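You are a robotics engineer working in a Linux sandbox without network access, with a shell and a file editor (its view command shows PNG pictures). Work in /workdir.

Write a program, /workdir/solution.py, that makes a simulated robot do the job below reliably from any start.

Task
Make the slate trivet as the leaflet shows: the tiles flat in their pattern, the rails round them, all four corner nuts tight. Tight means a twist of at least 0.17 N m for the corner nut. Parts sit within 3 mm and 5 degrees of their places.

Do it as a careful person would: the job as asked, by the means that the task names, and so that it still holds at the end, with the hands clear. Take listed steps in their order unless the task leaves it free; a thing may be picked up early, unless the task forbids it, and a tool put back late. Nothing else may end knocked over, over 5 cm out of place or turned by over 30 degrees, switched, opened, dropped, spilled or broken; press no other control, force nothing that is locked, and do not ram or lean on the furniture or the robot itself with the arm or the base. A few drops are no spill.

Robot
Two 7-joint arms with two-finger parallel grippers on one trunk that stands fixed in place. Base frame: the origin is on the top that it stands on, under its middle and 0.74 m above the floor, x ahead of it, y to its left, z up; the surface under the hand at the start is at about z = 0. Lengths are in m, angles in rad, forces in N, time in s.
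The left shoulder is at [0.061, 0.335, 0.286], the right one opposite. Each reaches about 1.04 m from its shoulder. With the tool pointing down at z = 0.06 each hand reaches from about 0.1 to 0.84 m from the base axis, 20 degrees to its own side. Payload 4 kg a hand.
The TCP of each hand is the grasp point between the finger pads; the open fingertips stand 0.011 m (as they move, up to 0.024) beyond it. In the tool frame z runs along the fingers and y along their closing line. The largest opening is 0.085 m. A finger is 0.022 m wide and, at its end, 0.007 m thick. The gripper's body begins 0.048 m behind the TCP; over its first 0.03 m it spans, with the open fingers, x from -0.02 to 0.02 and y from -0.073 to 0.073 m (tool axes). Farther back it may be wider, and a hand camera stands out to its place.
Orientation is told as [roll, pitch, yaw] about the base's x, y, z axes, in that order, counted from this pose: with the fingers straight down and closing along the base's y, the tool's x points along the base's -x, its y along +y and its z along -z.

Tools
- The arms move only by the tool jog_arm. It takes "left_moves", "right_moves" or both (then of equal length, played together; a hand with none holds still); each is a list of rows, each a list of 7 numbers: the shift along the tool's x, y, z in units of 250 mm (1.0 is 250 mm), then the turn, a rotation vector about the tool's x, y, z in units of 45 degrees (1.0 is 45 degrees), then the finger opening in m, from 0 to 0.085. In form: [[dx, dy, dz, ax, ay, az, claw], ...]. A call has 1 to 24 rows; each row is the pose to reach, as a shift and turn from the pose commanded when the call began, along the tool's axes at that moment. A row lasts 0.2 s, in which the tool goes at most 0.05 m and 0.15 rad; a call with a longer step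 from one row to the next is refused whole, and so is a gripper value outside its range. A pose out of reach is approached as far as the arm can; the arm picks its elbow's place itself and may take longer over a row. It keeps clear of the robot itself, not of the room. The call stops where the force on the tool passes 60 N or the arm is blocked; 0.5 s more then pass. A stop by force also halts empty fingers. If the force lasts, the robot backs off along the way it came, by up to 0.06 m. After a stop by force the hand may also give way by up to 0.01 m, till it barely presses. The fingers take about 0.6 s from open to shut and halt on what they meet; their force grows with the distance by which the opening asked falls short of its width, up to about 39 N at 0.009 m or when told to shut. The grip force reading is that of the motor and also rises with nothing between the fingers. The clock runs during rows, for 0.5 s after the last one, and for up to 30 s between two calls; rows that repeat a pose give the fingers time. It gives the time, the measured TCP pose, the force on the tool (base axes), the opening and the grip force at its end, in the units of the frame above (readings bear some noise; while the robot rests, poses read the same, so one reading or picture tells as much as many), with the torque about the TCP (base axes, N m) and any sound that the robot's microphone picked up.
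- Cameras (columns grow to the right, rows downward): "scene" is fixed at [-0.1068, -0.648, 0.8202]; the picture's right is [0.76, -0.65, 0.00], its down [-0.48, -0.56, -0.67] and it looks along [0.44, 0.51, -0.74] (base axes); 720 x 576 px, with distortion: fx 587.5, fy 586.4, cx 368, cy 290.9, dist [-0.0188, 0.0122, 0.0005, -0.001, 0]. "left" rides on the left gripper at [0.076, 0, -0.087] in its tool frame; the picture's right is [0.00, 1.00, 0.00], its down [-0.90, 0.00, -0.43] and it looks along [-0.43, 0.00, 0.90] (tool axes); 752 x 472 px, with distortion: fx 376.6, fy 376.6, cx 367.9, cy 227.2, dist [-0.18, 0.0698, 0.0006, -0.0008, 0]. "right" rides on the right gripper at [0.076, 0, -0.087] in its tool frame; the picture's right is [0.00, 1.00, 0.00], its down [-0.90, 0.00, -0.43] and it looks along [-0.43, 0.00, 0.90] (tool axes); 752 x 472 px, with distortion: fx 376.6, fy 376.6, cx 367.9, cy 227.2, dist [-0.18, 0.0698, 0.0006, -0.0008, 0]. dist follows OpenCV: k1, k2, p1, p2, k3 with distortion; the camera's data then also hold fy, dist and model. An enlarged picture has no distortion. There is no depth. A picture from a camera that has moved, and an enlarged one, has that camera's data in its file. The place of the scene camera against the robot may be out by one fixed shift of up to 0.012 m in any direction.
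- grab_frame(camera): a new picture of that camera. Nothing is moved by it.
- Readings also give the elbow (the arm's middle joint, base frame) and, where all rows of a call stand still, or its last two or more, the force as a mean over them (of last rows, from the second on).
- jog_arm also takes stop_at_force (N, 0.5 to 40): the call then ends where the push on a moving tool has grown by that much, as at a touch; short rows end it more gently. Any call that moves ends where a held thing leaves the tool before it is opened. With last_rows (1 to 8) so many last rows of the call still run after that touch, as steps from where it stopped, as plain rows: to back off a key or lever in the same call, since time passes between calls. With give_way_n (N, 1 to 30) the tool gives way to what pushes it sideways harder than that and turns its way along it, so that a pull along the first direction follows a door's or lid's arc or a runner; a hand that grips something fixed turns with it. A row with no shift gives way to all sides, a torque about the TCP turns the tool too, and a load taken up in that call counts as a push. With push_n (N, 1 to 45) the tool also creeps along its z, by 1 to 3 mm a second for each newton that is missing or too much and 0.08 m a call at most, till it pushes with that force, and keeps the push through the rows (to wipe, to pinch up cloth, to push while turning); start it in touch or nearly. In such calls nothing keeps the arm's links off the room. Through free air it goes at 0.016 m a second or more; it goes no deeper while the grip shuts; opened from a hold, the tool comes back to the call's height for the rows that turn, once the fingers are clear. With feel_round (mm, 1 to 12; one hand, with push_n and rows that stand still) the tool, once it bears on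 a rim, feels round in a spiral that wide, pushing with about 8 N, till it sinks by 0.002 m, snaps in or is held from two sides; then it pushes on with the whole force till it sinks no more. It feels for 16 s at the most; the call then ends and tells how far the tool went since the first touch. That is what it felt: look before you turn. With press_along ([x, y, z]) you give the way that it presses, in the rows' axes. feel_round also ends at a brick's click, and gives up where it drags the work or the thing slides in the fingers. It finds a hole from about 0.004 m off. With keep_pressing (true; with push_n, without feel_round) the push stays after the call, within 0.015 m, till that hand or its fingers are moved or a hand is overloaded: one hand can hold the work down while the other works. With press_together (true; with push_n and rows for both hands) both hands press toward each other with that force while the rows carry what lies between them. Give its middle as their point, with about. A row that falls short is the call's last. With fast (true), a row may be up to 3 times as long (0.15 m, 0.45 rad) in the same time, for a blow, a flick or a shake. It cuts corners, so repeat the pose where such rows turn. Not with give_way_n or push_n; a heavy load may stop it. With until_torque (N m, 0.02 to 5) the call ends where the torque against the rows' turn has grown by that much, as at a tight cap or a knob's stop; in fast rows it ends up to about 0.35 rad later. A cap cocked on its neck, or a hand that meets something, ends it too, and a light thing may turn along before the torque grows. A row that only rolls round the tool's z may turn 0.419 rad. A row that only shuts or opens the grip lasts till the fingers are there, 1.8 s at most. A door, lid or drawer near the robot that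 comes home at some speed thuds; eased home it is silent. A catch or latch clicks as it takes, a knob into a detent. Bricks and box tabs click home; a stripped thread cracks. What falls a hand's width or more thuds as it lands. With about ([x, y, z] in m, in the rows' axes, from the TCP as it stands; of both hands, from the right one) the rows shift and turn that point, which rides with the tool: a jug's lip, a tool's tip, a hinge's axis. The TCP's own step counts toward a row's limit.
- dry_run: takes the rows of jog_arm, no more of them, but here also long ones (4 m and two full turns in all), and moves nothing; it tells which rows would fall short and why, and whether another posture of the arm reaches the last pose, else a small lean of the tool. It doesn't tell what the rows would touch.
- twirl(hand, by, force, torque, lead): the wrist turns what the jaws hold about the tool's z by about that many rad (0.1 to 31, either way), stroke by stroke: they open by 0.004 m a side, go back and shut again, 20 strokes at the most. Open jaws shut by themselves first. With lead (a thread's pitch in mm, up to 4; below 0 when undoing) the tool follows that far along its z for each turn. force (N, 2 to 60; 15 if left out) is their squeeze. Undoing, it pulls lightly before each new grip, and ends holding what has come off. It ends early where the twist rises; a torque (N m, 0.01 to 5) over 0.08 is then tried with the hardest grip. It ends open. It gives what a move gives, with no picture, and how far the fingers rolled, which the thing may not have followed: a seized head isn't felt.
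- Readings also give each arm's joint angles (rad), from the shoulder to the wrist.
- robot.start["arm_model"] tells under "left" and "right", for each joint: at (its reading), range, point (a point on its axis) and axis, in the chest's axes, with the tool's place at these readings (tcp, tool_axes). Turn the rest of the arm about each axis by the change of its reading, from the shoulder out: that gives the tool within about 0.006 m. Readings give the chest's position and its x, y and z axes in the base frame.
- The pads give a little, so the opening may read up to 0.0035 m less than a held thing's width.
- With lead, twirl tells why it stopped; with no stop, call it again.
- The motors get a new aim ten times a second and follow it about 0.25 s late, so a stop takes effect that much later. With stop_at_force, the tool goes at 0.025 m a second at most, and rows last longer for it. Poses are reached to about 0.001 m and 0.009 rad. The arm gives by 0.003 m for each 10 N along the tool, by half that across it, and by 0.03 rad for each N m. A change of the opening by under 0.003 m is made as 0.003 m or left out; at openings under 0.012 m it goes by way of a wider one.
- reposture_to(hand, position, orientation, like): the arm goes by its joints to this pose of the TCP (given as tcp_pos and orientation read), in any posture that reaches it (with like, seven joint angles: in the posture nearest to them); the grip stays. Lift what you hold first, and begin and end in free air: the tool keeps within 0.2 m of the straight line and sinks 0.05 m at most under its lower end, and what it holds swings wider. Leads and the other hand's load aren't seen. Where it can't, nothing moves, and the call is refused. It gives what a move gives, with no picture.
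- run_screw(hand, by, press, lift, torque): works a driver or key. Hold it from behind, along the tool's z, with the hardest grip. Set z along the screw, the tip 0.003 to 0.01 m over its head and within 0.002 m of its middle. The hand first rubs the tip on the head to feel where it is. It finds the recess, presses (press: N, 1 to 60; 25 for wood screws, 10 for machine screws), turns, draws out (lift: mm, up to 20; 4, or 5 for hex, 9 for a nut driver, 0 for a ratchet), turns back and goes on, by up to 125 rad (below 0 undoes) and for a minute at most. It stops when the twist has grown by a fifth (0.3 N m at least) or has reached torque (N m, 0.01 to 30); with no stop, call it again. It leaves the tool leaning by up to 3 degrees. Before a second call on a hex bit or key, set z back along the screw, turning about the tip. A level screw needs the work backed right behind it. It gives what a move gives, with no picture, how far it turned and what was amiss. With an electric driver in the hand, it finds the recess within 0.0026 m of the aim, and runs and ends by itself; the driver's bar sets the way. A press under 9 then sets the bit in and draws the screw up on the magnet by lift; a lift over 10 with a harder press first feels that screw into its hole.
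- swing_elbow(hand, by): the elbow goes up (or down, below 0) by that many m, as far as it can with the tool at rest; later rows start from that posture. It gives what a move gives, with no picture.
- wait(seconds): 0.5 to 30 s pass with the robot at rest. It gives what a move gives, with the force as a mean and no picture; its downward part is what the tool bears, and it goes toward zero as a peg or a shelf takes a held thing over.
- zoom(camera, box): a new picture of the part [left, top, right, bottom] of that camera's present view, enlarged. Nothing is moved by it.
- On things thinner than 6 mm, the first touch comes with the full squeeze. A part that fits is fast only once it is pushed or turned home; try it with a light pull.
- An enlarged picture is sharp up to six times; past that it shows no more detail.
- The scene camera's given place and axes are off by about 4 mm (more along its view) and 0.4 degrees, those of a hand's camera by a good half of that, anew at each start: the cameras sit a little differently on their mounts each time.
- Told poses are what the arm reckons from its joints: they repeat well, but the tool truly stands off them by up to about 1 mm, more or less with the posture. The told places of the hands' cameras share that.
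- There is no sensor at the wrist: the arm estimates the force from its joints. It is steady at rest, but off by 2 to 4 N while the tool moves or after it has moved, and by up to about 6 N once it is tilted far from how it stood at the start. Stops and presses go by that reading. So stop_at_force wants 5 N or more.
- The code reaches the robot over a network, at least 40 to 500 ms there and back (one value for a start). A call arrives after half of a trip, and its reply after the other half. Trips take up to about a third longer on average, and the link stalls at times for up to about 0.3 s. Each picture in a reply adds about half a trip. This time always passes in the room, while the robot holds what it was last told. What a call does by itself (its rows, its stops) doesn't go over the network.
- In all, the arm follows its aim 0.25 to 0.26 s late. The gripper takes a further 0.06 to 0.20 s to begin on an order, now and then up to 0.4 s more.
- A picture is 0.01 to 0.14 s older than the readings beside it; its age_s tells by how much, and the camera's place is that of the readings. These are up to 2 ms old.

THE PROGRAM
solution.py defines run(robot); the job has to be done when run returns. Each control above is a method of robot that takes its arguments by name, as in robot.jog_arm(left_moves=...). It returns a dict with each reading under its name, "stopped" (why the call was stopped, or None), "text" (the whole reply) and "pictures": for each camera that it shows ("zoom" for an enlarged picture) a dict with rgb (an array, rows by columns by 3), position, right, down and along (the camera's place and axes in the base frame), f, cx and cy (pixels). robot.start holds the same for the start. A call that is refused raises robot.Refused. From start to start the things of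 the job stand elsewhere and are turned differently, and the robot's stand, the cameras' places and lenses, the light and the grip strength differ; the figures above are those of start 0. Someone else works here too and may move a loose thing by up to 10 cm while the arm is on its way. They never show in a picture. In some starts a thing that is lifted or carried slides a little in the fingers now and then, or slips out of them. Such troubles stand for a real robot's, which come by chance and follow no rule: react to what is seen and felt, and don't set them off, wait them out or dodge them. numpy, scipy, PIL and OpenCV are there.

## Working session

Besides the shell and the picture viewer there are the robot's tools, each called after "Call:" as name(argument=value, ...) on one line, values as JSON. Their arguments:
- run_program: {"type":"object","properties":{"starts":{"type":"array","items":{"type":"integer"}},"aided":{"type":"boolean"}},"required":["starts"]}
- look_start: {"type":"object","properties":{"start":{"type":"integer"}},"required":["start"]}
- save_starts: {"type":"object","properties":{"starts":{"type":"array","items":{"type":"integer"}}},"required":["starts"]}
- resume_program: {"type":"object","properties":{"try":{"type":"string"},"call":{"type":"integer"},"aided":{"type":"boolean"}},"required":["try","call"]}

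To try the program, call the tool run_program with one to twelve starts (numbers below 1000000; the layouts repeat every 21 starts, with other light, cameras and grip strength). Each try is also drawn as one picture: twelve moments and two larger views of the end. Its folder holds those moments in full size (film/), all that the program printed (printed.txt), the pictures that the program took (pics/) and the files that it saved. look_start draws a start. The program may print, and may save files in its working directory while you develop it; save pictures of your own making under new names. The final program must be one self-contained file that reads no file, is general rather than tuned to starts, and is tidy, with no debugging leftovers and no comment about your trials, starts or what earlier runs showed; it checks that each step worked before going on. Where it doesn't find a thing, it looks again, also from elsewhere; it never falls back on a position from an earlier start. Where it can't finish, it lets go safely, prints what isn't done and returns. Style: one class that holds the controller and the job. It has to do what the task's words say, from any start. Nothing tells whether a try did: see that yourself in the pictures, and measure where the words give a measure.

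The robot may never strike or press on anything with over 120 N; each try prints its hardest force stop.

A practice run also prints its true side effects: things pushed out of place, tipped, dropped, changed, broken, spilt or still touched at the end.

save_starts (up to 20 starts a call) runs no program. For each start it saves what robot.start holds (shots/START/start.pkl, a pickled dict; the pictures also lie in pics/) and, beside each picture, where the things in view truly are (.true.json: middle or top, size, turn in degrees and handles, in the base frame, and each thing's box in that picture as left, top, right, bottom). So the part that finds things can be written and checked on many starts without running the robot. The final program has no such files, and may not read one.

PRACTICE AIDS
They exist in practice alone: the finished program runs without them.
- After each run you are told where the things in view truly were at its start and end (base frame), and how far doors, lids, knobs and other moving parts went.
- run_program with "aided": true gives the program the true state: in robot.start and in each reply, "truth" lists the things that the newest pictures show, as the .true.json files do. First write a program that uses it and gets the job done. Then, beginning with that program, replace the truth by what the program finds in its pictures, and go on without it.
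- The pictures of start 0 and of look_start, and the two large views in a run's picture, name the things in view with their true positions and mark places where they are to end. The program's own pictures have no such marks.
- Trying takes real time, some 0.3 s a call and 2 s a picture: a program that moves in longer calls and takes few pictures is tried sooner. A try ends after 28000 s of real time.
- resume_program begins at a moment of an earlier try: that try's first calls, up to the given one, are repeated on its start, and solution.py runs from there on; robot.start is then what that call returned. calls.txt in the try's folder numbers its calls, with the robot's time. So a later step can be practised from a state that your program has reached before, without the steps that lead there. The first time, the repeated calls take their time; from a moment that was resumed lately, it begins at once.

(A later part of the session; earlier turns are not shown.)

```bash
cd /workdir && cat src/b_vision.py && cat src/c_find.py
```

```text
# ---------------------------------------------------------------- pictures

# Tones are the logs of brightness, of red over blue and of red over green.
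TONE_MIX = np.array([[1 / 3, 1, 1], [1 / 3, 0, -1], [1 / 3, -1, 0]], np.float32)
STEP = 0.5


def make_camera(picture):
    """The camera of a picture, with a mask for what is hidden from it."""
    frame = pose(*picture["position"])
    frame[:3, :3] = Rotation.from_matrix(np.transpose([picture["right"], picture["down"], picture["along"]])).as_matrix()
    return Item(frame=frame, blocked=np.zeros(np.shape(picture["rgb"])[:2], np.uint8),
                focal=np.array([picture["f"], picture.get("fy", picture["f"])], float),
                centre=np.array([picture["cx"], picture["cy"]], float),
                dist=np.array(picture.get("dist", np.zeros(5)), float))


def make_view(picture):
    """A picture with its camera."""
    rgb = np.asarray(picture["rgb"], np.float32) + 12
    return Item(**vars(make_camera(picture)), light=rgb ** 1.8, tones=np.log(rgb) @ TONE_MIX)


def project(view, points):
    """Pixels of points given in the base frame; what is behind the camera lands far outside."""
    local = (points - view.frame[:3, 3]) @ view.frame[:3, :3]
    depth = np.maximum(local[..., 2], 1e-3)
    x, y = np.clip(local[..., 0] / depth, -4, 4), np.clip(local[..., 1] / depth, -4, 4)
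    k1, k2, p1, p2, k3 = view.dist
    rr = x * x + y * y
    held = np.minimum(rr, 2.2)
    radial = 1 + held * (k1 + held * (k2 + held * k3))
    bent = np.stack([x * radial + 2 * p1 * x * y + p2 * (rr + 2 * x * x),
                     y * radial + p1 * (rr + 2 * y * y) + 2 * p2 * x * y], -1)
    return np.where(local[..., 2:] > 1e-3, bent * view.focal + view.centre, -1e4)


def in_sight(view, pixels, border=4):
    height, width = view.blocked.shape
    x, y = pixels[..., 0], pixels[..., 1]
    inside = (x >= border) & (x < width - border) & (y >= border) & (y < height - border)
    return inside & (view.blocked[np.clip(y, 0, height - 1).astype(int), np.clip(x, 0, width - 1).astype(int)] == 0)


def sample(image, pixels):
    grid = pixels.reshape(pixels.shape[0], -1, 2).astype(np.float32)
    values = cv2.remap(image, grid, None, cv2.INTER_LINEAR, borderMode=cv2.BORDER_REPLICATE)
    return values.reshape(*pixels.shape[:-1], *image.shape[2:])


def block_out(view, corners, grow=0):
    """Mark the convex hull of these points as hidden."""
    ahead = (corners - view.frame[:3, 3]) @ view.frame[:3, 2] > 0.01
    if ahead.sum() >= 3:
        hull = cv2.convexHull(project(view, corners[ahead]).round().astype(np.int32))
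        cv2.fillConvexPoly(view.blocked, hull, 1)
        if grow:
            cv2.polylines(view.blocked, [hull], True, 1, 2 * grow)


def block_fingers(view, tool, opening):
    grow = int(round(view.focal[0] / 110))
    for solid in finger_solids(tool, opening):
        block_out(view, solid.corners, grow)
    side, tip = opening / 2, tip_length(opening)
    inner = [(0.014, side + 0.002, tip - 0.04), (0.014, side + 0.014, tip - 0.04), (0.019, 0.006, -0.075), (0.019, 0.025, -0.075)]
    outer = [(0.014, side + 0.01, tip - 0.047), (0.014, side + 0.031, tip - 0.046), (0.014, 0.025, -0.075), (0.014, 0.066, -0.075)]
    palm = [(0.0375, y, z) for y in (0, 0.015) for z in (-0.0646, -0.075)]
    for link, sign in itertools.product((inner, outer, palm), (1, -1)):
        block_out(view, carry(tool, [(face * x, sign * y, z) for x, y, z in link for face in (1, -1)]), grow)


def block_balls(view, balls):
    """Mark what these balls (x, y, z, radius) hide."""
    for *centre, radius in balls:
        away = centre - view.frame[:3, 3]
        if np.linalg.norm(away) > 1.2 * radius:
            across = unit(np.cross(away, view.frame[:3, 1]))
            ring = circle(0, 0, radius / np.sqrt(1 - radius ** 2 / (away @ away)), 12)
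            block_out(view, centre + ring @ np.array([across, unit(np.cross(away, across))]))


def visible_edges(view, model, frame, blockers):
    """The pieces of a model's edges that the camera sees, which of them form its outline, and what share of it."""
    eye, edges = carry(inverse(frame), view.frame[:3, 3]), model.edges
    sight = unit(eye - edges[:, :3])
    first, second = (sight * edges[:, 7:10]).sum(1), (sight * edges[:, 10:13]).sum(1)
    outline = ((first > 0) != (second > 0)) | ((edges[:, 13] != EDGE) & (first > 0.12))
    keep = np.abs((sight * edges[:, 3:6]).sum(1)) < 0.9
    for solid in model.solids:
        keep &= ~hides(solid, edges[:, :3], eye, -2 * BEVEL)
    facing = max(1, (keep & outline).sum())
    # Beside a neighbour a top edge is all that shows of the outline; a taller neighbour's shadow may lie over it.
    for solid in blockers:
        beside, above = (outside(solid, carry(frame, edges[:, :3] + 0.004 * edges[:, 10:13] + rise * UP)) < 0
                         for rise in (-0.002, 0.002))
        outline |= beside & (edges[:, 9] > 0.99) & (first > 0.12)
        keep &= ~(beside & above)
    keep &= outline | (np.minimum(first, second) > 0.12)
    for sign in (-1, 1):
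        ends = carry(frame, edges[:, :3] + sign * edges[:, 3:6] * edges[:, 6:7])
        keep &= in_sight(view, project(view, ends))
        for solid in blockers:
            keep &= ~hides(solid, ends + 0.0015 * UP, view.frame[:3, 3], 0.0004)
    return edges[keep], outline[keep], min(1.0, (keep & outline).sum() / facing)


def edge_pixels(view, edges, frame):
    """Nine pixels along each piece of edge, and its normal in the picture, which points away from the model's middle."""
    spread = np.linspace(-1, 1, 9)[None, :, None]
    pixels = project(view, carry(frame, edges[:, None, :3] + spread * (edges[:, 3:6] * edges[:, 6:7])[:, None]))
    normals = unit(pixels[:, -1] - pixels[:, 0])[:, ::-1] * (-1, 1)
    inward = ((pixels[:, 4] - project(view, frame[:3, 3])) * normals).sum(1, keepdims=True) < 0
    return pixels, np.where(inward, -normals, normals)


def edge_responses(view, edges, pixels, normals, reach):
    """The contrast found across each piece of edge at each offset."""
    pad, count = 8, int(np.ceil(reach / STEP))
    offsets = np.arange(-count - pad, count + pad + 1) * STEP
    spots = pixels[:, None] + offsets[None, :, None, None] * normals[:, None, None]
    profile = sample(view.light, spots).mean(2)
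    level = ndimage.uniform_filter1d(ndimage.maximum_filter1d(profile, 2 * pad + 1, axis=1), 3, axis=1)
    slopes = ndimage.gaussian_filter1d(profile, 1.5, axis=1, order=1) / level
    steps = 4 * np.linalg.norm(slopes @ TONE_MIX * (1, 1.6, 2.2), axis=2)
    lines = 14 * (ndimage.gaussian_filter1d(profile, 2.0, axis=1, order=2) / level).mean(2)
    response = np.where(edges[:, 13:] == LINE, np.maximum(lines, 0), steps) * in_sight(view, spots[:, :, 4], 1)
    return offsets[pad:-pad], response[:, pad:-pad]


def belonging(view, model, frame, edges, normals, offsets):
    """How far an edge at each offset counts for a plain model: the colour of its top has to run right up to it.

    That tells its own edges from those of shadows and of neighbours.
    """
    inward = edges * np.r_[0.65, 0.65, 0, np.ones(11)] + np.eye(14)[2] * model.top
    own = sample(view.tones, edge_pixels(view, inward, frame)[0]).mean(1, keepdims=True)
    behind = np.r_[offsets[0] + STEP * np.arange(-16, 0), offsets] - 2
    spots = edge_pixels(view, edges, frame)[0][:, None] + behind[None, :, None, None] * normals[:, None, None]
    unlike = (((sample(view.tones, spots).mean(2) - own) / (0.2, 0.12, 0.08)) ** 2).sum(2)
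    alike = np.exp(-0.5 * ndimage.maximum_filter1d(unlike, 17, axis=1)[:, 8:-8])
    return (0.25 + 0.75 * alike) * np.where(edges[:, 9:10] > 0.99, 1.0, 0.6)


def best_match(jacobian, strengths, offsets, slack, finest):
    """The change of pose that lays most edge pieces on found edges, by a search from coarse to fine."""
    dice, index = np.random.default_rng(0), np.arange(len(jacobian))
    changes = np.vstack([np.zeros(6), dice.normal(size=(1500, 6)) * slack])
    width = max(finest, offsets[-1] / 6)
    while True:
        span = int(np.ceil(1.5 * width / STEP))
        dome = -0.4 * (np.arange(-span, span + 1) * STEP / width) ** 2
        near = ndimage.grey_dilation(strengths, structure=dome[None], mode="constant").clip(0)
        near[:, [0, -1]] = 0
        bins = np.clip((changes @ jacobian.T - offsets[0]) / STEP + 0.5, 0, len(offsets) - 1).astype(int)
        score = near[index, bins].sum(1) - 0.15 * ((changes / slack) ** 2).sum(1)
        changes = changes[np.argsort(-score)[:50]]
        if width <= finest:
            return changes[0]
        scaled = jacobian * slack / (0.6 * width)
        spread = np.linalg.cholesky(np.linalg.inv(scaled.T @ scaled / len(scaled) + 4 * np.eye(6)))
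        changes = np.vstack([changes, changes.repeat(30, 0) + dice.normal(size=(1500, 6)) @ spread.T * slack])
        width = max(finest, 0.6 * width)


def fit(view, model, frame, slack, blockers=()):
    """Fit a model to the edges of a picture.

    slack gives, for each shift and turn in the model's own axes, how far the guess may be out.
    The result holds the pose, the share of the outline that was found, and how strongly the edges support it.
    """
    slack, start = np.maximum(np.array(slack, float), 1e-7), frame
    finest = max(0.7, 0.00025 * view.focal[0] / np.linalg.norm(frame[:3, 3] - view.frame[:3, 3]))
    for stage, leeway in enumerate((slack, slack / 4, slack * 0)):
        edges, outline, whole = visible_edges(view, model, frame, blockers)
        if outline.sum() < 4:
            return Item(frame=start, share=0.0, support=0.0, whole=0.0, seen=0)
        pixels, normals = edge_pixels(view, edges, frame)
        nudges = [project(view, carry(frame @ screw(1e-5 * axis), edges[:, :3])) for axis in np.eye(6)]
        jacobian = np.stack([((nudged - pixels[:, 4]) * normals).sum(1) / 1e-5 for nudged in nudges], 1)
        reach = min(70, 2.2 * np.linalg.norm(jacobian * leeway, axis=1).max() + 3 * finest)
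        offsets, response = edge_responses(view, edges, pixels, normals, reach)
        peaks = np.where(response >= ndimage.maximum_filter1d(response, 3), response, 0)
        worth = belonging(view, model, frame, edges, normals, offsets) if model.plain else np.where(outline, 1.0, 0.4)[:, None]
        strengths = worth * peaks ** 2 / (peaks ** 2 + 0.1 ** 2)
        if stage < 2:
            frame = frame @ screw(best_match(jacobian, strengths, offsets, leeway, finest))
    drift, change, index = unscrew(inverse(start) @ frame), np.zeros(6), np.arange(len(edges))
    for _ in range(6):
        nearness = np.exp(-0.5 * ((offsets - (jacobian @ change)[:, None]) / finest) ** 2)
        best = np.clip((strengths * nearness).argmax(1), 1, len(offsets) - 2)
        before, peak, after = (response[index, best + k] for k in (-1, 0, 1))
        found = offsets[best] + STEP * np.clip(0.5 * (before - after) / np.minimum(before - 2 * peak + after, -1e-6), -1, 1)
        miss = (found - jacobian @ change) / finest
        weight = strengths[index, best] / (1 + miss ** 2) ** 2 / finest ** 2
        normal = jacobian.T @ (weight[:, None] * jacobian) + np.diag(1 / slack ** 2)
        change = np.linalg.solve(normal, jacobian.T @ (weight * found) - drift / slack ** 2)
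    # The two edges of a narrow joint between tiles blur into one.
    good = (np.abs(miss) < (2.4 if model.plain else 1.6)) & (peaks[index, best] > 0.06)
    # A long part matches along its sides wherever it slides, so the least supported direction caps the share.
    across = unit(jacobian[:, :2])
    weakest = eigvalsh(*(across[pieces].T @ across[pieces] + 1.5 * np.eye(2) for pieces in (good & outline, outline)))[0]
    return Item(frame=frame @ screw(change), share=min(good[outline].mean(), weakest + 0.3), whole=whole, edges=edges,
                support=weight.sum() * finest ** 2 / outline.sum(), seen=int(outline.sum()), good=good, outline=outline,
                normals=normals, pixels=pixels[:, 4] + normals * found[:, None])


def misses(view, result, frame):
    """By how many millimetres the edges found in a fit miss the model, were it at this pose."""
    points = carry(frame, result.edges[result.good, :3])
    across = ((project(view, points) - result.pixels[result.good]) * result.normals[result.good]).sum(1)
    return 1000 * across * np.linalg.norm(points - view.frame[:3, 3], axis=1) / view.focal[0]
# ---------------------------------------------------------------- finding things

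# Lowest and highest tones of each thing against the bare table.
COLOURS = {name: np.array(ranges).T for name, ranges in {
    "table": [(-0.5, 0.25), (-0.08, 0.1), (-0.05, 0.05)],
    "board": [(-0.65, -0.1), (0.36, 0.68), (0.12, 0.28)],
    "long rail": [(-1.6, -0.3), (0.25, 0.95), (0.22, 0.65)],
    "short rail": [(-1.6, -0.3), (0.25, 0.95), (0.22, 0.65)],
    "orange tile": [(-0.85, -0.25), (0.55, 1.1), (0.29, 0.52)],
    "green tile": [(-1.2, -0.15), (-0.2, 0.05), (-0.35, -0.11)],
    "beige tile": [(-0.6, 0.05), (0.14, 0.31), (0.02, 0.13)],
    "grey tile": [(-0.62, -0.2), (-0.18, -0.045), (-0.05, 0.03)],
    "black tile": [(-2.2, -0.72), (-0.15, 0.08), (-0.05, 0.07)],
    "nut": [(-1.7, 0.5), (0.3, 1.5), (-0.05, 0.38)],
}.items()}


def likeness(name, tones):
    low, high = COLOURS[name]
    return np.clip(np.minimum(tones - low, high - tones) / (0.2, 0.065, 0.05) + 1, 0, 1).min(-1)


def table_tint(view):
    """The tones of the bare table: the least warm of the bright colours in the picture."""
    tones = view.tones[::4, ::4][view.blocked[::4, ::4] == 0]
    tones = tones[tones[:, 0] > np.percentile(tones[:, 0], 95) - 0.4]
    return np.median(tones[np.abs(tones[:, 1] - np.percentile(tones[:, 1], 15)) < 0.08], 0)


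def lighting(tones):
    """How bright the bare table would be where the table or the board shows these tones."""
    return tones[..., 0] + 0.35 * np.clip(tones[..., 1] / 0.5, 0, 1)


def chart(view, z, middle, radius, cell):
    """A picture laid out on the level z as seen from straight above, in tones against the table."""
    steps = np.arange(-radius, radius, cell)
    points = np.dstack(np.meshgrid(middle[0] + steps, middle[1] + steps, [z]))
    pixels = project(view, points)
    seen = in_sight(view, pixels) & (unit(view.frame[:3, 3] - points)[..., 2] > 0.3)
    tones = sample(cv2.GaussianBlur(view.tones, (0, 0), 0.8), pixels) - view.tint.astype(np.float32)
    window = np.ones((2 * int(0.04 / cell) + 1,) * 2, np.uint8)
    light = cv2.dilate(np.where(seen, lighting(tones), -9).astype(np.float32), window)
    light = cv2.erode(np.where(seen, light, 9).astype(np.float32), window)
    bare = (seen & (np.abs(tones[..., 1]) < 0.1) & (tones[..., 0] > light - 0.1)).astype(np.float32)
    size = (int(0.12 / cell),) * 2
    tones[..., 1:] -= cv2.blur(tones[..., 1:] * bare[..., None], size) / (cv2.blur(bare, size)[..., None] + 0.05)
    tones[..., 0] -= np.maximum(light, -1.0)
    return Item(points=points, tones=tones, seen=seen, cell=cell)


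def best_places(plan, evidence, model, period, band, least):
    """Poses, best first, where the evidence fills a model's outline and is lacking round it."""
    size = np.linalg.norm(model.outline, axis=1).max()
    steps = np.arange(-int((size + band) / plan.cell) - 1, int((size + band) / plan.cell) + 2) * plan.cell
    grid, column = np.dstack(np.meshgrid(steps, steps, [0.0])), prism(model.outline, -1, 1)
    yaws = np.linspace(0, period, max(1, int(period * size / (0.7 * band))), endpoint=False)
    best, best_yaw = np.full(evidence.shape, -1.0, np.float32), np.zeros(evidence.shape)
    for yaw in yaws:
        distance = outside(placed(column, pose(yaw=yaw)), grid)
        inner, outer = distance < -0.15 * band, (distance > 0.3 * band) & (distance < 1.2 * band)
        kernel = (inner / inner.sum() - outer / outer.sum()).astype(np.float32)
        score = cv2.filter2D(evidence.astype(np.float32), -1, kernel, borderType=cv2.BORDER_CONSTANT)
        best_yaw[score > best] = yaw
        best = np.maximum(best, score)
    peaks = np.argwhere((best > least) & (best >= ndimage.maximum_filter(best, int(0.025 / plan.cell))))
    peaks = sorted(map(tuple, peaks), key=lambda peak: -best[peak])
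    return [pose(*plan.points[peak][:2], 0, best_yaw[peak]) for peak in peaks[:8]]


def colour_fit(view, name, frame):
    """How well a part's top has its colour, how far that runs on past a side, and how bare its surroundings are."""
    model = KINDS[name].shape
    outline, normals = model.outline, model.body.normals[:-2, :2]
    middles = (outline + np.roll(outline, -1, 0)) / 2

    def tones_at(points, z):
        pixels = project(view, carry(frame, np.c_[points, np.full(len(points), z)]))
        return sample(view.tones, pixels[None])[0] - view.tint, in_sight(view, pixels)

    ring, seen = tones_at(np.vstack([p + d * normals for p in (outline, middles) for d in (0.014, 0.024)]), 0)
    top, shown = tones_at(np.vstack([f * p for p in (outline, middles) for f in (0.45, 0.6, 0.75)]), model.top)
    if seen.sum() < 4 or shown.sum() < 4:
        return 0.0, 1.0, 0.0
    white = np.array([np.percentile(lighting(ring[seen]), 70), 0, 0])
    bare = np.maximum(likeness("table", ring[seen] - white), likeness("board", ring[seen] - white))
    beyond = [tones_at(middles + 0.008 * normals, z) for z in (0, model.top)]
    spill = np.min([likeness(name, tones - white) * visible for tones, visible in beyond], 0)
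    return likeness(name, top[shown] - white).mean(), spill.max(), bare.mean() * (white[0] > -0.9)


def hue_fit(view, name, frame):
    """How much of a part's top has its hue, however bright it is; from close by, colours may look paler."""
    model = KINDS[name].shape
    ring = np.vstack([model.outline, (model.outline + np.roll(model.outline, -1, 0)) / 2])
    points = np.vstack([np.c_[share * ring, np.full(len(ring), model.top)] for share in (0.45, 0.6, 0.75)])
    pixels = project(view, carry(frame, points))
    tones = sample(view.tones, pixels[None])[0][in_sight(view, pixels)] - view.tint
    tones[:, 0] = COLOURS[name][:, 0].mean()
    return max(likeness(name, tones * (1, gain, gain)).mean() for gain in (1, 1.4)) if len(tones) else 0.0


def find_parts(view, names, middle, radius):
    """The parts of these kinds that lie on the table within a square round the middle."""
    plan, found = chart(view, 0.008, middle, radius, 0.002), []
    for name in names:
        kind = KINDS[name]
        size = np.abs(kind.shape.outline).max()
        slack = (max(0.003, 0.08 * size), 0.003, 0.0005, 0, 0, min(0.08, 0.002 / size) if kind.period else 0)
        for guess in best_places(plan, likeness(name, plan.tones) * plan.seen, kind.shape, kind.period, 0.009, 0.42):
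            result = fit(view, kind.shape, guess, slack)
            if result.whole < 0.85:
                continue
            # Bottom edges may be lost in a shadow, and glare may wash out the colour of wood and brass.
            share = max(result.share, result.good[result.edges[:, 9] > 0.99].mean())
            match, spill, bare = colour_fit(view, name, result.frame)
            match = max(match, 0.7 * (result.share > 0.95 and not kind.shape.plain))
            merit = share * result.whole * match * min(1.0, bare / 0.8) * (1 - 0.5 * spill)
            if share > (0.65 if kind.shape.plain else 0.87) and merit > 0.5:
                found.append((merit + 3 * size, loose_part(name, levelled(result.frame, 0))))
    kept = []
    for _, part in sorted(found, key=lambda pair: -pair[0]):
        if not any(overlap(part, other) for other in kept):
            kept.append(part)
    return kept


def stray_places(view, name, level, middle, radius, things):
    """Where on a level the colour of a part shows, though other things (name and solid) should show there."""
    sort, eye = KINDS[name], view.frame[:3, 3]
    plan = chart(view, level + 0.8 * sort.shape.top, middle, radius, 0.002)
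    ground = eye + (plan.points - eye) * eye[2] / (eye[2] - plan.points[0, 0, 2])
    expected = 0.6 * likeness("table", plan.tones)
    for other, solid in things:
        covered = hides(solid, ground.reshape(-1, 3), eye).reshape(expected.shape)
        alike = np.array_equal(COLOURS[other], COLOURS[name])
        expected[covered] = 1 if alike else 0.6 * likeness(other, plan.tones[covered])
    evidence = likeness(name, plan.tones) * (1 - expected) * plan.seen
    return [raised(place, level) for place in best_places(plan, evidence, sort.shape, sort.period, 0.009, 0.25)[:4]]


def apart(part, other):
    return np.linalg.norm(part.frame[:2, 3] - other.frame[:2, 3])


def overlap(part, other):
    """Whether the middle of one of two parts lies within the other."""
    return any(outside(placed(prism(KINDS[a.name].shape.outline, -1, 1), levelled(a.frame)), b.frame[:3, 3]) < 0.003
               for a, b in ((part, other), (other, part)))


def fit_together(views, model, guess, slack, mounting):
    """Fit a thing that stands on the table to several pictures: its place and how many edges bear it out.

    The model's pose is the place times its mounting.
    """
    spread = np.array([0.01, 0.01, 0.05])
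    fits = [(view, fit(view, model, guess @ mounting, slack)) for view in views]
    fits = [(view, result) for view, result in fits if result.share > 0.45]

    def moved(change):
        return guess @ pose(change[0], change[1], 0, change[2])

    def misfit(change):
        rows = [view.trust * misses(view, result, moved(change) @ mounting) for view, result in fits]
        return np.concatenate(rows + [change / spread])

    change = least_squares(misfit, np.zeros(3), x_scale=spread, loss="soft_l1").x
    return moved(change), sum(view.trust * result.share ** 2 * result.seen for view, result in fits)


def find_board(views):
    """The pose of the bare board; None if it isn't seen."""
    plans = [chart(view, BOARD_HEIGHT, (0.35, 0), 0.6, 0.004) for view in views]
    weights = [plan.seen * view.trust for plan, view in zip(plans, views)]
    evidence = sum((2 * likeness("board", plan.tones) - 1) * weight for plan, weight in zip(plans, weights))
    found = [fit_together(views, BOARD, guess, (0.007, 0.007, 0, 0, 0, 0.04), pose(z=BOARD_HEIGHT))
             for guess in best_places(plans[0], evidence / (sum(weights) + 0.05), BOARD, np.pi, 0.014, 0.6)]
    place, support = max(found, key=lambda pair: pair[1], default=(None, 0))
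    return raised(place, BOARD_HEIGHT) if support > 25 else None


def drawing_score(views, stances):
    """For each x, y and yaw of the leaflet, how many drawings on white paper are seen where they should be."""
    cell = [(0, 0), (0.02, 0.01), (-0.02, 0.01), (0.02, -0.01), (-0.02, -0.01),
            (0.058, -0.02), (-0.058, -0.02), (0.058, 0.005), (-0.058, 0.005)]
    right, back, up = carry(PAGE_MOUNTING, [(x + dx, y + dy, 0) for x, y in PAGE_DRAWINGS for dx, dy in cell]).T
    x, y, yaw = stances.T[:, :, None]
    points = np.stack([x + right * np.cos(yaw) - back * np.sin(yaw), y + right * np.sin(yaw) + back * np.cos(yaw),
                       up + 0 * x], -1)
    total = 0
    for view in views:
        pixels = project(view, points).reshape(len(stances), -1, len(cell), 2)
        seen, tones = in_sight(view, pixels), sample(view.tones, pixels) - view.tint
        white = tones[..., 0] - 1.5 * np.abs(tones[..., 1])
        paper = np.where(seen[..., 5:], white[..., 5:], 1).min(2)
        ink = (np.clip((paper[..., None] - white[..., :5]) / 0.25 - 0.4, -0.5, 1) * seen[..., :5]).mean(2)
        total = total + (np.where(paper > -0.9, ink, -0.3) * seen[..., 5:].mean(2) ** 0.5).sum(1)
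    return total


def find_leaflet(views, board):
    """The middle of the leaflet's foot (y toward its back) along a side of the board; None if it isn't seen."""
    dice = np.random.default_rng(0)
    along, back, turn = dice.uniform((-0.25, 0.09, -0.35), (0.25, 0.28, 0.35), (16000, 3)).T
    side = dice.choice([-1, 1], len(along))
    feet = carry(board, np.c_[along, back * side, 0 * along])
    stances = np.c_[feet[:, :2], heading(board) + turn + np.pi * (side < 0)]
    for spread in np.outer((1, 1, 0.5, 0.25), (0.01, 0.01, 0.04)):
        stances = stances[np.argsort(-drawing_score(views, stances))[:100]]
        stances = np.vstack([stances, stances.repeat(20, 0) + dice.normal(size=(2000, 3)) * spread])
    scores = drawing_score(views, stances)
    if scores.max() < 4:
        return None
    x, y, yaw = stances[scores.argmax()]
    return fit_together(views, PAGE, pose(x, y, 0, yaw), (0.007, 0.003, 0.006, 0.008, 0.025, 0.012), PAGE_MOUNTING)[0]


def find_wall(views, leaflet):
    """The foot of the wall behind the leaflet (y into it), where the bright table ends; None if it isn't seen."""
    turns, depths = np.arange(-0.25, 0.25, 0.008), np.arange(0.16, 0.34, 0.004)
    grid = np.dstack(np.meshgrid(np.arange(-0.7, 0.7, 0.008), depths, [0.0]))
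    scores = np.zeros((len(turns), len(depths) - 4))
    for view, (k, turn) in itertools.product(views, enumerate(turns)):
        pixels = project(view, carry(leaflet @ pose(yaw=turn), grid))
        tones, seen = sample(view.tones, pixels) - view.tint, in_sight(view, pixels)
        drop = tones[:-4, :, 0] - np.minimum(tones[3:-1, :, 0], tones[4:, :, 0])
        table = (np.abs(tones[:-4, :, 1]) < 0.15) & (tones[:-4, :, 0] > -1.0)
        scores[k] += (np.clip(drop / 0.25 - 0.6, -0.6, 1) * table * seen[:-4] * seen[4:]).sum(1)
    k, row = np.unravel_index(scores.argmax(), scores.shape)
    return leaflet @ pose(yaw=turns[k]) @ pose(y=depths[row + 2]) if scores.max() > 15 else None
```

```bash
cd /workdir && cat runs/026_start34/printed.txt | cut -c1-160 | head -70; cat tmp/e_m.py; cat tmp/dev.py | head -80
```

```text
   91.2 s  [34] the right hand has no clear way
  139.0 s  [64] long rail laid, 0.8 mm and 0.4 degrees off
  162.8 s  [86] long rail laid, 1.0 mm and 0.4 degrees off
  188.2 s  [108] orange tile laid, 1.0 mm and 0.1 degrees off
  220.3 s  [131] orange tile laid, 0.3 mm and 0.0 degrees off
  245.5 s  [156] green tile laid, 1.0 mm and 0.0 degrees off
  275.0 s  [177] green tile laid, 1.0 mm and 0.8 degrees off
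  299.2 s  [196] beige tile laid, 1.0 mm and 0.3 degrees off
  334.6 s  [227] beige tile laid, 0.4 mm and 0.2 degrees off
  365.2 s  [252] beige tile laid, 0.7 mm and 0.2 degrees off
  365.2 s  [252] the right hand has no clear way
  366.9 s  [253] the right hand has no clear way
  368.1 s  [254] the right hand has no clear way
  382.5 s  [261] the right hand has no clear way
  389.6 s  [263] the right hand has no clear way
  390.8 s  [264] the right hand has no clear way
  394.8 s  [265] the right hand has no clear way
  412.8 s  [280] the right hand has no clear way
  416.4 s  [282] the right hand has no clear way
  424.4 s  [283] the right hand has no clear way
  433.0 s  [284] the right hand has no clear way
  458.4 s  [299] the right hand has no clear way
  467.0 s  [301] the right hand has no clear way
  467.0 s  [301] giving up: too much has gone wrong with this step
  490.0 s  [310] not done: beige tile, black tile, black tile, grey tile, grey tile, short rail, short rail, nut, nut, nut, nut
exec(open('/workdir/tmp/rp.py').read().split("if __name__")[0])
def look(run,c,pick=lambda F:F,k=2):
    R=replies(run);j=replay(run,c-1,R);FITS.clear();print('from',j.count);step(j)
    return j,R
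import sys,pickle,json,time,glob,os
from PIL import Image
SRC=os.environ.get('SRC','/workdir/src')
for f in sorted(glob.glob(SRC+'/[a-d]_*.py')): exec(compile(open(f).read(),f,'exec'))
np.set_printoptions(precision=4,suppress=True,linewidth=200)
_mv=make_view
def make_view(p):
    v=_mv(p);v.rgb=np.asarray(p['rgb'],np.float32);return v
def ld(run,n): return pickle.load(open(f'/workdir/runs/{run}/{n}.pkl','rb'))
def tool_of(d,h):
    T=np.eye(4);T[:3,:3]=Rotation.from_euler('xyz',d[h+'_orientation']).as_matrix();T=T@TOOL_DOWN;T[:3,3]=d[h+'_tcp_pos'];return T
MOUNT0=np.eye(4);MOUNT0[:3,:3]=Rotation.from_matrix(np.array([[0,1,0],[-.9026,0,-.4305],[-.4305,0,.9026]]).T).as_matrix();MOUNT0[:3,3]=[.076,0,-.087]
def hview(p,mount=MOUNT0,h=None):
    h=h or p.get('hand','left');T=tool_of(p['state'],h);v=make_view(p,T@mount);block_fingers(v,T,p['state'][h+'_opening']);v.tool=T;return v
def draw(view,fits,k=2,crop=None):
    im=view.rgb.copy();im[view.blocked>0]=im[view.blocked>0]*.7+[0,0,70]
    im=cv2.resize(im.clip(0,255).astype(np.uint8),None,fx=k,fy=k,interpolation=cv2.INTER_CUBIC)
    for r in fits:
        if not hasattr(r,'edges'): continue
        for e,g,o in zip(r.edges,r.good,r.outline):
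            a,b=(project(view,carry(r.frame,[e[:3]-e[3:6]*e[6]*.6,e[:3]+e[3:6]*e[6]*.6]))+.5)*k-.5
            cv2.line(im,tuple((a*16).round().astype(int)),tuple((b*16).round().astype(int)),((0,255,0) if o else (0,200,255)) if g else (255,0,0),1,cv2.LINE_AA,4)
    if crop is not None: im=im[crop[1]*k:crop[3]*k,crop[0]*k:crop[2]*k]
    return im
def sheet(ims,cols,name='/workdir/tmp/a.png'):
    H=max(i.shape[0] for i in ims);W=max(i.shape[1] for i in ims)
    ims=[np.pad(i,((0,H-i.shape[0]),(0,W-i.shape[1]),(0,0))) for i in ims]
    while len(ims)%cols: ims.append(ims[0]*0)
    Image.fromarray(np.vstack([np.hstack(ims[i:i+cols]) for i in range(0,len(ims),cols)])).save(name)
def show(T): 
    s=unscrew(T);return '[%.1f %.1f %.1f | %.2f %.2f %.2f]'%(*(s[:3]*1000),*np.degrees(Rotation.from_matrix(T[:3,:3]).as_euler('xyz')))
def tpose(t):
    T=pose(*t['centre'][:2],t['foot_top_z'][0],np.radians(t['yaw']))
    if 'board' in t['name']: return raised(T,BOARD_HEIGHT)
    if 'beige' in t['name']: c=CORNER_MIDDLE-(CORNER_LEG-CORNER_CLIP)/2;return T@pose(c,c)
    return T
def tkind(t):
    w=t['name'].split();return t['name'] if 'rail' in t['name'] else 'nut' if 'nut' in w else w[0]+' '+w[-1]
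def start(s): return pickle.load(open(f'/workdir/shots/{s}/start.pkl','rb'))
def truth(s):
    out={}
    for c in ('scene','left','right'):
        j=json.load(open(f'/workdir/shots/{s}/pics/000_{c}.true.json'));j=j if isinstance(j,list) else j['things']
        for t in j: out[(t['name'],*t['centre'])]=t
    return list(out.values())
```

```bash
cd /workdir && python tmp/rp.py 26_34 225 305 | cut -c1-200
```

```text
225 333.7 jog_ r 1  [464.5 -54.6 56.3 | -0.11 0.29 172.69] op 0.0134 gf 1 F [ 1.  -0.1  3.1] Tz 0.02  
226 334.6 jog_ r 2  [426.5 -50.6 93.4 | 0.11 0.06 172.80] op 0.0134 gf 0 F [ 0.   2.1 -1. ] Tz -0.05  
227 334.6 grab r 0  [426.5 -50.6 93.4 | 0.11 0.06 172.80] op 0.0134 gf 0 F [ 0.   2.1 -1. ] Tz -0.05  ['260_right.png']
228 338.9 jog_ r 16  [667.7 -524.8 93.1 | 0.29 0.23 59.53] op 0.0755 gf 0 F [-2.1  0.  -2.2] Tz 0.01  
229 338.9 grab r 0  [667.7 -524.8 93.1 | 0.29 0.23 59.53] op 0.0755 gf 0 F [-2.1  0.  -2.2] Tz 0.01  ['262_right.png']
230 340.3 jog_ r 2  [667.1 -529.6 45.7 | 0.00 0.17 58.50] op 0.0614 gf 0 F [-1.8  2.4 -0.9] Tz 0.03  
231 342.1 jog_ r 5 {'stop_at_force': 8} [667.1 -529.5 22.9 | 0.00 0.17 58.50] op 0.0611 gf 0 F [-1.5  1.8 -0.3] Tz 0.02  
232 343.8 jog_ r 1  [667.3 -529.5 24.0 | 0.00 0.17 58.50] op 0.0451 gf 24 F [-1.   1.6 -0.1] Tz 0.09  
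233 348.2 jog_ r 19  [481.9 -220.6 84.9 | -0.40 -0.52 172.80] op 0.0451 gf 23 F [-1.5  1.6 -0.5] Tz 0.03  
234 348.2 grab r 0  [481.9 -220.6 84.9 | -0.40 -0.52 172.80] op 0.0451 gf 23 F [-1.5  1.6 -0.5] Tz 0.03  ['268_right.png']
235 349.3 jog_ r 1  [479.4 -221.7 65.6 | -0.52 0.00 172.17] op 0.0451 gf 22 F [-0.6  1.9 -1.2] Tz 0.14  
236 350.2 jog_ r 2  [480.0 -220.8 65.8 | -0.52 0.00 172.29] op 0.0451 gf 23 F [-2.4  1.4 -0.8] Tz 0.07  
237 350.2 grab r 0  [480.0 -220.8 65.8 | -0.52 0.00 172.29] op 0.0451 gf 23 F [-2.4  1.4 -0.8] Tz 0.07  ['271_right.png']
238 351.9 jog_ r 5 {'stop_at_force': 8} [480.1 -221.6 44.7 | -0.52 0.00 172.17] op 0.0451 gf 23 F [-1.3  1.3 -1.8] Tz 0.08  
239 352.9 jog_ r 1  [480.1 -221.6 44.8 | -0.52 0.00 172.17] op 0.0525 gf 0 F [-1.2  1.4 -1. ] Tz 0.08  
240 353.8 jog_ r 2  [480.0 -221.1 114.9 | -0.40 0.11 172.29] op 0.0525 gf 0 F [-0.4  1.3 -1.1] Tz 0.06  
241 353.8 grab r 0  [480.0 -221.1 114.9 | -0.40 0.11 172.29] op 0.0525 gf 0 F [-0.4  1.3 -1.1] Tz 0.06  ['275_right.png']
242 355.1 jog_ r 2  [479.9 -219.3 66.1 | 0.11 0.00 172.17] op 0.0144 gf 0 F [-1.5 -0.5  0. ] Tz 0.04  
243 356.7 jog_ r 5 {'stop_at_force': 6} [480.2 -219.4 56.1 | 0.00 0.00 172.29] op 0.0144 gf 0 F [-0.3  0.5 -0.1] Tz 0.11 stopped in row 5 (right hand): the force on the tool changed by as much as was 
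244 358.6 jog_ r 7  [444.9 -194.8 56.1 | 0.00 0.17 172.23] op 0.0144 gf 0 F [ 2.4 -0.2  3.2] Tz 0.18  
245 359.4 jog_ r 1  [443.5 -194.2 56.3 | 0.00 0.17 172.23] op 0.0144 gf 0 F [ 2.8 -0.8  2.9] Tz 0.19  
246 360.4 jog_ r 2  [406.1 -189.4 94.8 | 0.17 -0.11 172.29] op 0.0144 gf 0 F [-1.   1.  -1.7] Tz 0.23  
247 360.4 grab r 0  [406.1 -189.4 94.8 | 0.17 -0.11 172.29] op 0.0144 gf 0 F [-1.   1.  -1.7] Tz 0.23  ['281_right.png']
248 361.9 jog_ r 2  [443.8 -194.0 65.7 | 0.17 -0.40 172.23] op 0.0144 gf 0 F [-1.1  1.7 -0.1] Tz 0.12  
249 363.3 jog_ r 4 {'stop_at_force': 6} [443.6 -194.0 56.1 | 0.11 -0.23 172.29] op 0.0144 gf 0 F [-1.6  1.3  0.4] Tz 0.09 stopped in row 4 (right hand): the force on the tool changed by as much as was
250 364.3 jog_ r 2  [446.1 -193.0 56.3 | 0.11 -0.23 172.29] op 0.0144 gf 0 F [-1.6  1.7  5.1] Tz 0.01  
251 365.2 jog_ r 2  [410.5 -188.5 94.9 | -0.06 0.17 172.29] op 0.0144 gf 0 F [-0.7  1.8 -0.4] Tz 0.02  
252 365.2 grab r 0  [410.5 -188.5 94.9 | -0.06 0.17 172.29] op 0.0144 gf 0 F [-0.7  1.8 -0.4] Tz 0.02  ['287_right.png']
253 366.9 wait r 0 {'seconds': 0.5} [410.4 -188.5 94.4 | 0.00 0.00 172.29] op 0.0144 gf 0 F [-0.3  2.3 -0.2] Tz 0.02  
254 368.1 wait r 0 {'seconds': 0.5} [410.4 -188.5 94.4 | 0.00 0.00 172.29] op 0.0144 gf 0 F [-0.2  2.2 -0.2] Tz 0.02  
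255 369.4 wait r 0 {'seconds': 0.5} [410.4 -188.5 94.4 | 0.00 0.00 172.29] op 0.0144 gf 0 F [-0.2  2.2 -0.2] Tz 0.02  
256 372.5 jog_ l 12  [385.4 131.9 389.3 | 0.00 -0.23 -160.49] op 0.0144 gf 0 F [-0.2 -1.2  1.9] Tz -0.09  
257 376.4 jog_ r 16  [193.2 274.7 96.5 | 0.00 28.30 -83.82] op 0.0749 gf 0 F [-1.8  2.7  0.4] Tz -0.09  
258 376.4 grab r 0  [193.2 274.7 96.5 | 0.00 28.30 -83.82] op 0.0749 gf 0 F [-1.8  2.7  0.4] Tz -0.09  ['293_right.png']
259 378.6 jog_ r 2  [194.2 271.8 48.8 | -0.00 28.71 -83.42] op 0.0608 gf 0 F [-1.1  0.9  0.2] Tz 0.00  
260 380.1 jog_ r 5 {'stop_at_force': 8} [194.4 272.3 26.5 | -0.11 28.71 -83.42] op 0.0608 gf 0 F [ 0.3  1.3 -0.2] Tz -0.09  
261 382.5 jog_ r 1  [194.5 272.4 27.7 | -0.17 28.71 -83.42] op 0.0454 gf 23 F [0.6 1.2 1.6] Tz 0.04  
262 388.6 wait r 0 {'seconds': 0.5} [194.6 272.4 27.6 | -0.17 28.71 -83.48] op 0.0454 gf 23 F [0.8 1.5 2.1] Tz 0.04  
263 389.6 jog_ r 2  [193.4 271.5 88.1 | -0.11 28.59 -83.31] op 0.0454 gf 23 F [-1.2  0.8 -1.6] Tz -0.19  
264 390.8 wait r 0 {'seconds': 0.5} [193.7 271.7 87.8 | 0.00 28.59 -83.37] op 0.0454 gf 22 F [-0.8  0.6 -1.9] Tz -0.23  
265 394.8 wait r 0 {'seconds': 0.5} [193.7 271.7 87.8 | 0.00 28.59 -83.37] op 0.0454 gf 23 F [-0.8  0.8 -1.9] Tz -0.23  
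266 396.1 wait r 0 {'seconds': 0.5} [193.7 271.7 87.8 | 0.00 28.59 -83.37] op 0.0454 gf 22 F [-0.7  0.7 -2.2] Tz -0.22  
267 398.4 jog_ l 3  [393.8 122.2 375.0 | -0.11 0.00 -139.11] op 0.0144 gf 0 F [-1.1 -0.5 -1.1] Tz -0.04  
268 400.0 jog_ r 5  [213.2 187.4 96.5 | -0.00 28.88 -56.32] op 0.0454 gf 23 F [-1.7  3.1 -1.6] Tz 0.05  
269 400.0 grab r 0  [213.2 187.4 96.5 | -0.00 28.88 -56.32] op 0.0454 gf 23 F [-1.7  3.1 -1.6] Tz 0.05  ['305_right.png']
270 401.1 jog_ r 1  [212.4 189.5 56.9 | 0.00 28.99 -56.49] op 0.0454 gf 23 F [-2.1  0.4 -0.8] Tz 0.07  
271 403.2 jog_ r 8 {'stop_at_force': 7} [212.5 189.3 27.7 | -0.00 28.99 -56.38] op 0.0454 gf 23 F [-1.1  0.9 -0.1] Tz 0.09 stopped in row 8 (right hand): the force on the tool changed by as much as wa
272 404.2 jog_ r 1  [212.4 189.5 27.7 | 0.00 28.99 -56.89] op 0.0525 gf 0 F [-1.   0.9  0. ] Tz 0.09  
273 405.2 jog_ r 2  [212.3 189.1 97.9 | 0.00 28.59 -56.61] op 0.0525 gf 0 F [-1.4  1.2 -0.7] Tz 0.04  
274 405.2 grab r 0  [212.3 189.1 97.9 | 0.00 28.59 -56.61] op 0.0525 gf 0 F [-1.4  1.2 -0.7] Tz 0.04  ['311_right.png']
275 406.8 jog_ l 2  [427.9 72.7 359.4 | -0.17 -0.11 -141.86] op 0.0144 gf 0 F [ 1.6 -0.2  0.5] Tz 0.04  
276 408.1 jog_ r 4  [211.5 193.9 94.2 | 0.00 -0.23 -56.61] op 0.0755 gf 0 F [-1.   0.5  0.3] Tz 0.12  
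277 408.1 grab r 0  [211.5 193.9 94.2 | 0.00 -0.23 -56.61] op 0.0755 gf 0 F [-1.   0.5  0.3] Tz 0.12  ['314_right.png']
278 409.6 jog_ r 2  [209.7 193.3 45.8 | 0.11 -0.11 -56.89] op 0.0614 gf 0 F [-0.5  0.8 -0.7] Tz -0.08  
279 411.1 jog_ r 5 {'stop_at_force': 8} [210.0 193.8 24.2 | 0.00 -0.11 -56.89] op 0.0614 gf 0 F [-1.7  0.6  0. ] Tz 0.03  
280 412.8 jog_ r 1  [210.0 193.7 24.2 | 0.11 -0.11 -56.89] op 0.0451 gf 22 F [-1.7  0.3  0.4] Tz 0.02  
281 415.4 wait r 0 {'seconds': 0.5} [210.0 193.7 24.2 | 0.11 -0.11 -56.89] op 0.0451 gf 22 F [-1.5  0.5  0.1] Tz 0.02  
282 416.4 jog_ r 2  [210.2 192.8 86.7 | 0.00 -0.11 -56.89] op 0.0451 gf 22 F [-2.1  1.3 -1.7] Tz -0.07  
283 424.4 wait r 0 {'seconds': 0.5} [210.4 193.2 86.5 | 0.11 -0.11 -56.89] op 0.0451 gf 23 F [-1.8  1.7 -1.3] Tz -0.10  
284 433.0 wait r 0 {'seconds': 0.5} [210.4 193.2 86.5 | 0.11 -0.11 -56.89] op 0.0451 gf 22 F [-1.6  1.7 -1.3] Tz -0.09  
285 435.5 wait r 0 {'seconds': 0.5} [210.4 193.2 86.5 | 0.11 -0.11 -56.89] op 0.0451 gf 22 F [-1.6  1.7 -1.1] Tz -0.09  
286 439.9 jog_ r 17  [287.8 157.4 94.8 | -0.11 -0.17 -177.10] op 0.0451 gf 23 F [-0.9  2.4 -2.2] Tz 0.01  
287 439.9 grab r 0  [287.8 157.4 94.8 | -0.11 -0.17 -177.10] op 0.0451 gf 23 F [-0.9  2.4 -2.2] Tz 0.01  ['325_right.png']
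288 441.2 jog_ r 2  [287.8 158.2 54.1 | -0.11 -0.11 -177.50] op 0.0451 gf 23 F [-0.5  0.5 -0.4] Tz 0.31  
289 443.4 jog_ r 8 {'stop_at_force': 7} [287.9 158.3 23.6 | -0.11 -0.11 -177.50] op 0.0451 gf 22 F [-1.3  0.9  0.2] Tz -0.04 stopped in row 8 (right hand): the force on the tool changed by as much as 
290 444.9 jog_ r 1  [287.9 158.4 23.6 | -0.11 -0.11 -177.50] op 0.0525 gf 0 F [-1.2  1.1  0.1] Tz -0.02  
291 445.9 jog_ r 2  [287.6 157.4 93.7 | -0.11 0.00 -177.50] op 0.0525 gf 0 F [-1.5  1.2 -0.9] Tz -0.09  
292 445.9 grab r 0  [287.6 157.4 93.7 | -0.11 0.00 -177.50] op 0.0525 gf 0 F [-1.5  1.2 -0.9] Tz -0.09  ['330_right.png']
293 447.5 jog_ l 2  [445.9 30.7 395.4 | 0.11 0.00 -132.75] op 0.0144 gf 0 F [-0.3  0.1 -1.2] Tz 0.05  
294 453.0 jog_ r 24  [287.1 157.9 93.3 | 0.17 0.00 -4.30] op 0.0755 gf 0 F [0.  0.4 1.1] Tz -0.01  
295 453.8 jog_ r 1  [287.7 157.5 93.8 | -0.17 0.00 2.41] op 0.0755 gf 0 F [-2.2  2.  -1.1] Tz 0.15  
296 453.8 grab r 0  [287.7 157.5 93.8 | -0.17 0.00 2.41] op 0.0755 gf 0 F [-2.2  2.  -1.1] Tz 0.15  ['334_right.png']
297 455.2 jog_ r 2  [287.2 159.2 46.3 | -0.17 -0.11 2.41] op 0.0614 gf 0 F [-0.6  1.2  0.3] Tz -0.16  
298 456.8 jog_ r 5 {'stop_at_force': 8} [287.7 159.3 23.7 | -0.17 -0.11 2.29] op 0.0614 gf 0 F [-1.6  1.  -0.5] Tz 0.04  
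299 458.4 jog_ r 1  [287.6 159.1 23.6 | -0.17 -0.11 2.29] op 0.0451 gf 23 F [-1.6  1.1 -0.7] Tz 0.06  
300 466.0 wait r 0 {'seconds': 0.5} [287.7 159.2 23.6 | -0.17 -0.11 2.29] op 0.0451 gf 23 F [-1.5  1.1 -0.8] Tz 0.05  
301 467.0 jog_ r 2  [287.7 159.0 87.2 | -0.17 0.00 2.29] op 0.0451 gf 24 F [-0.5  0.8 -1.5] Tz 0.04  
302 474.4 wait r 0 {'seconds': 0.5} [287.8 159.5 86.8 | -0.17 -0.11 2.29] op 0.0451 gf 22 F [-0.6  0.9 -1.5] Tz 0.05  
303 482.3 jog_ r 3  [298.2 137.6 93.1 | 0.17 0.29 24.58] op 0.0451 gf 23 F [-1.   1.1 -1.3] Tz -0.07  
304 482.3 grab r 0  [298.2 137.6 93.1 | 0.17 0.29 24.58] op 0.0451 gf 23 F [-1.   1.1 -1.3] Tz -0.07  ['344_right.png']
305 483.5 jog_ r 1  [297.6 138.7 53.7 | -0.11 -0.17 24.64] op 0.0451 gf 23 F [-0.5  1.3 -0.2] Tz 0.08  
```

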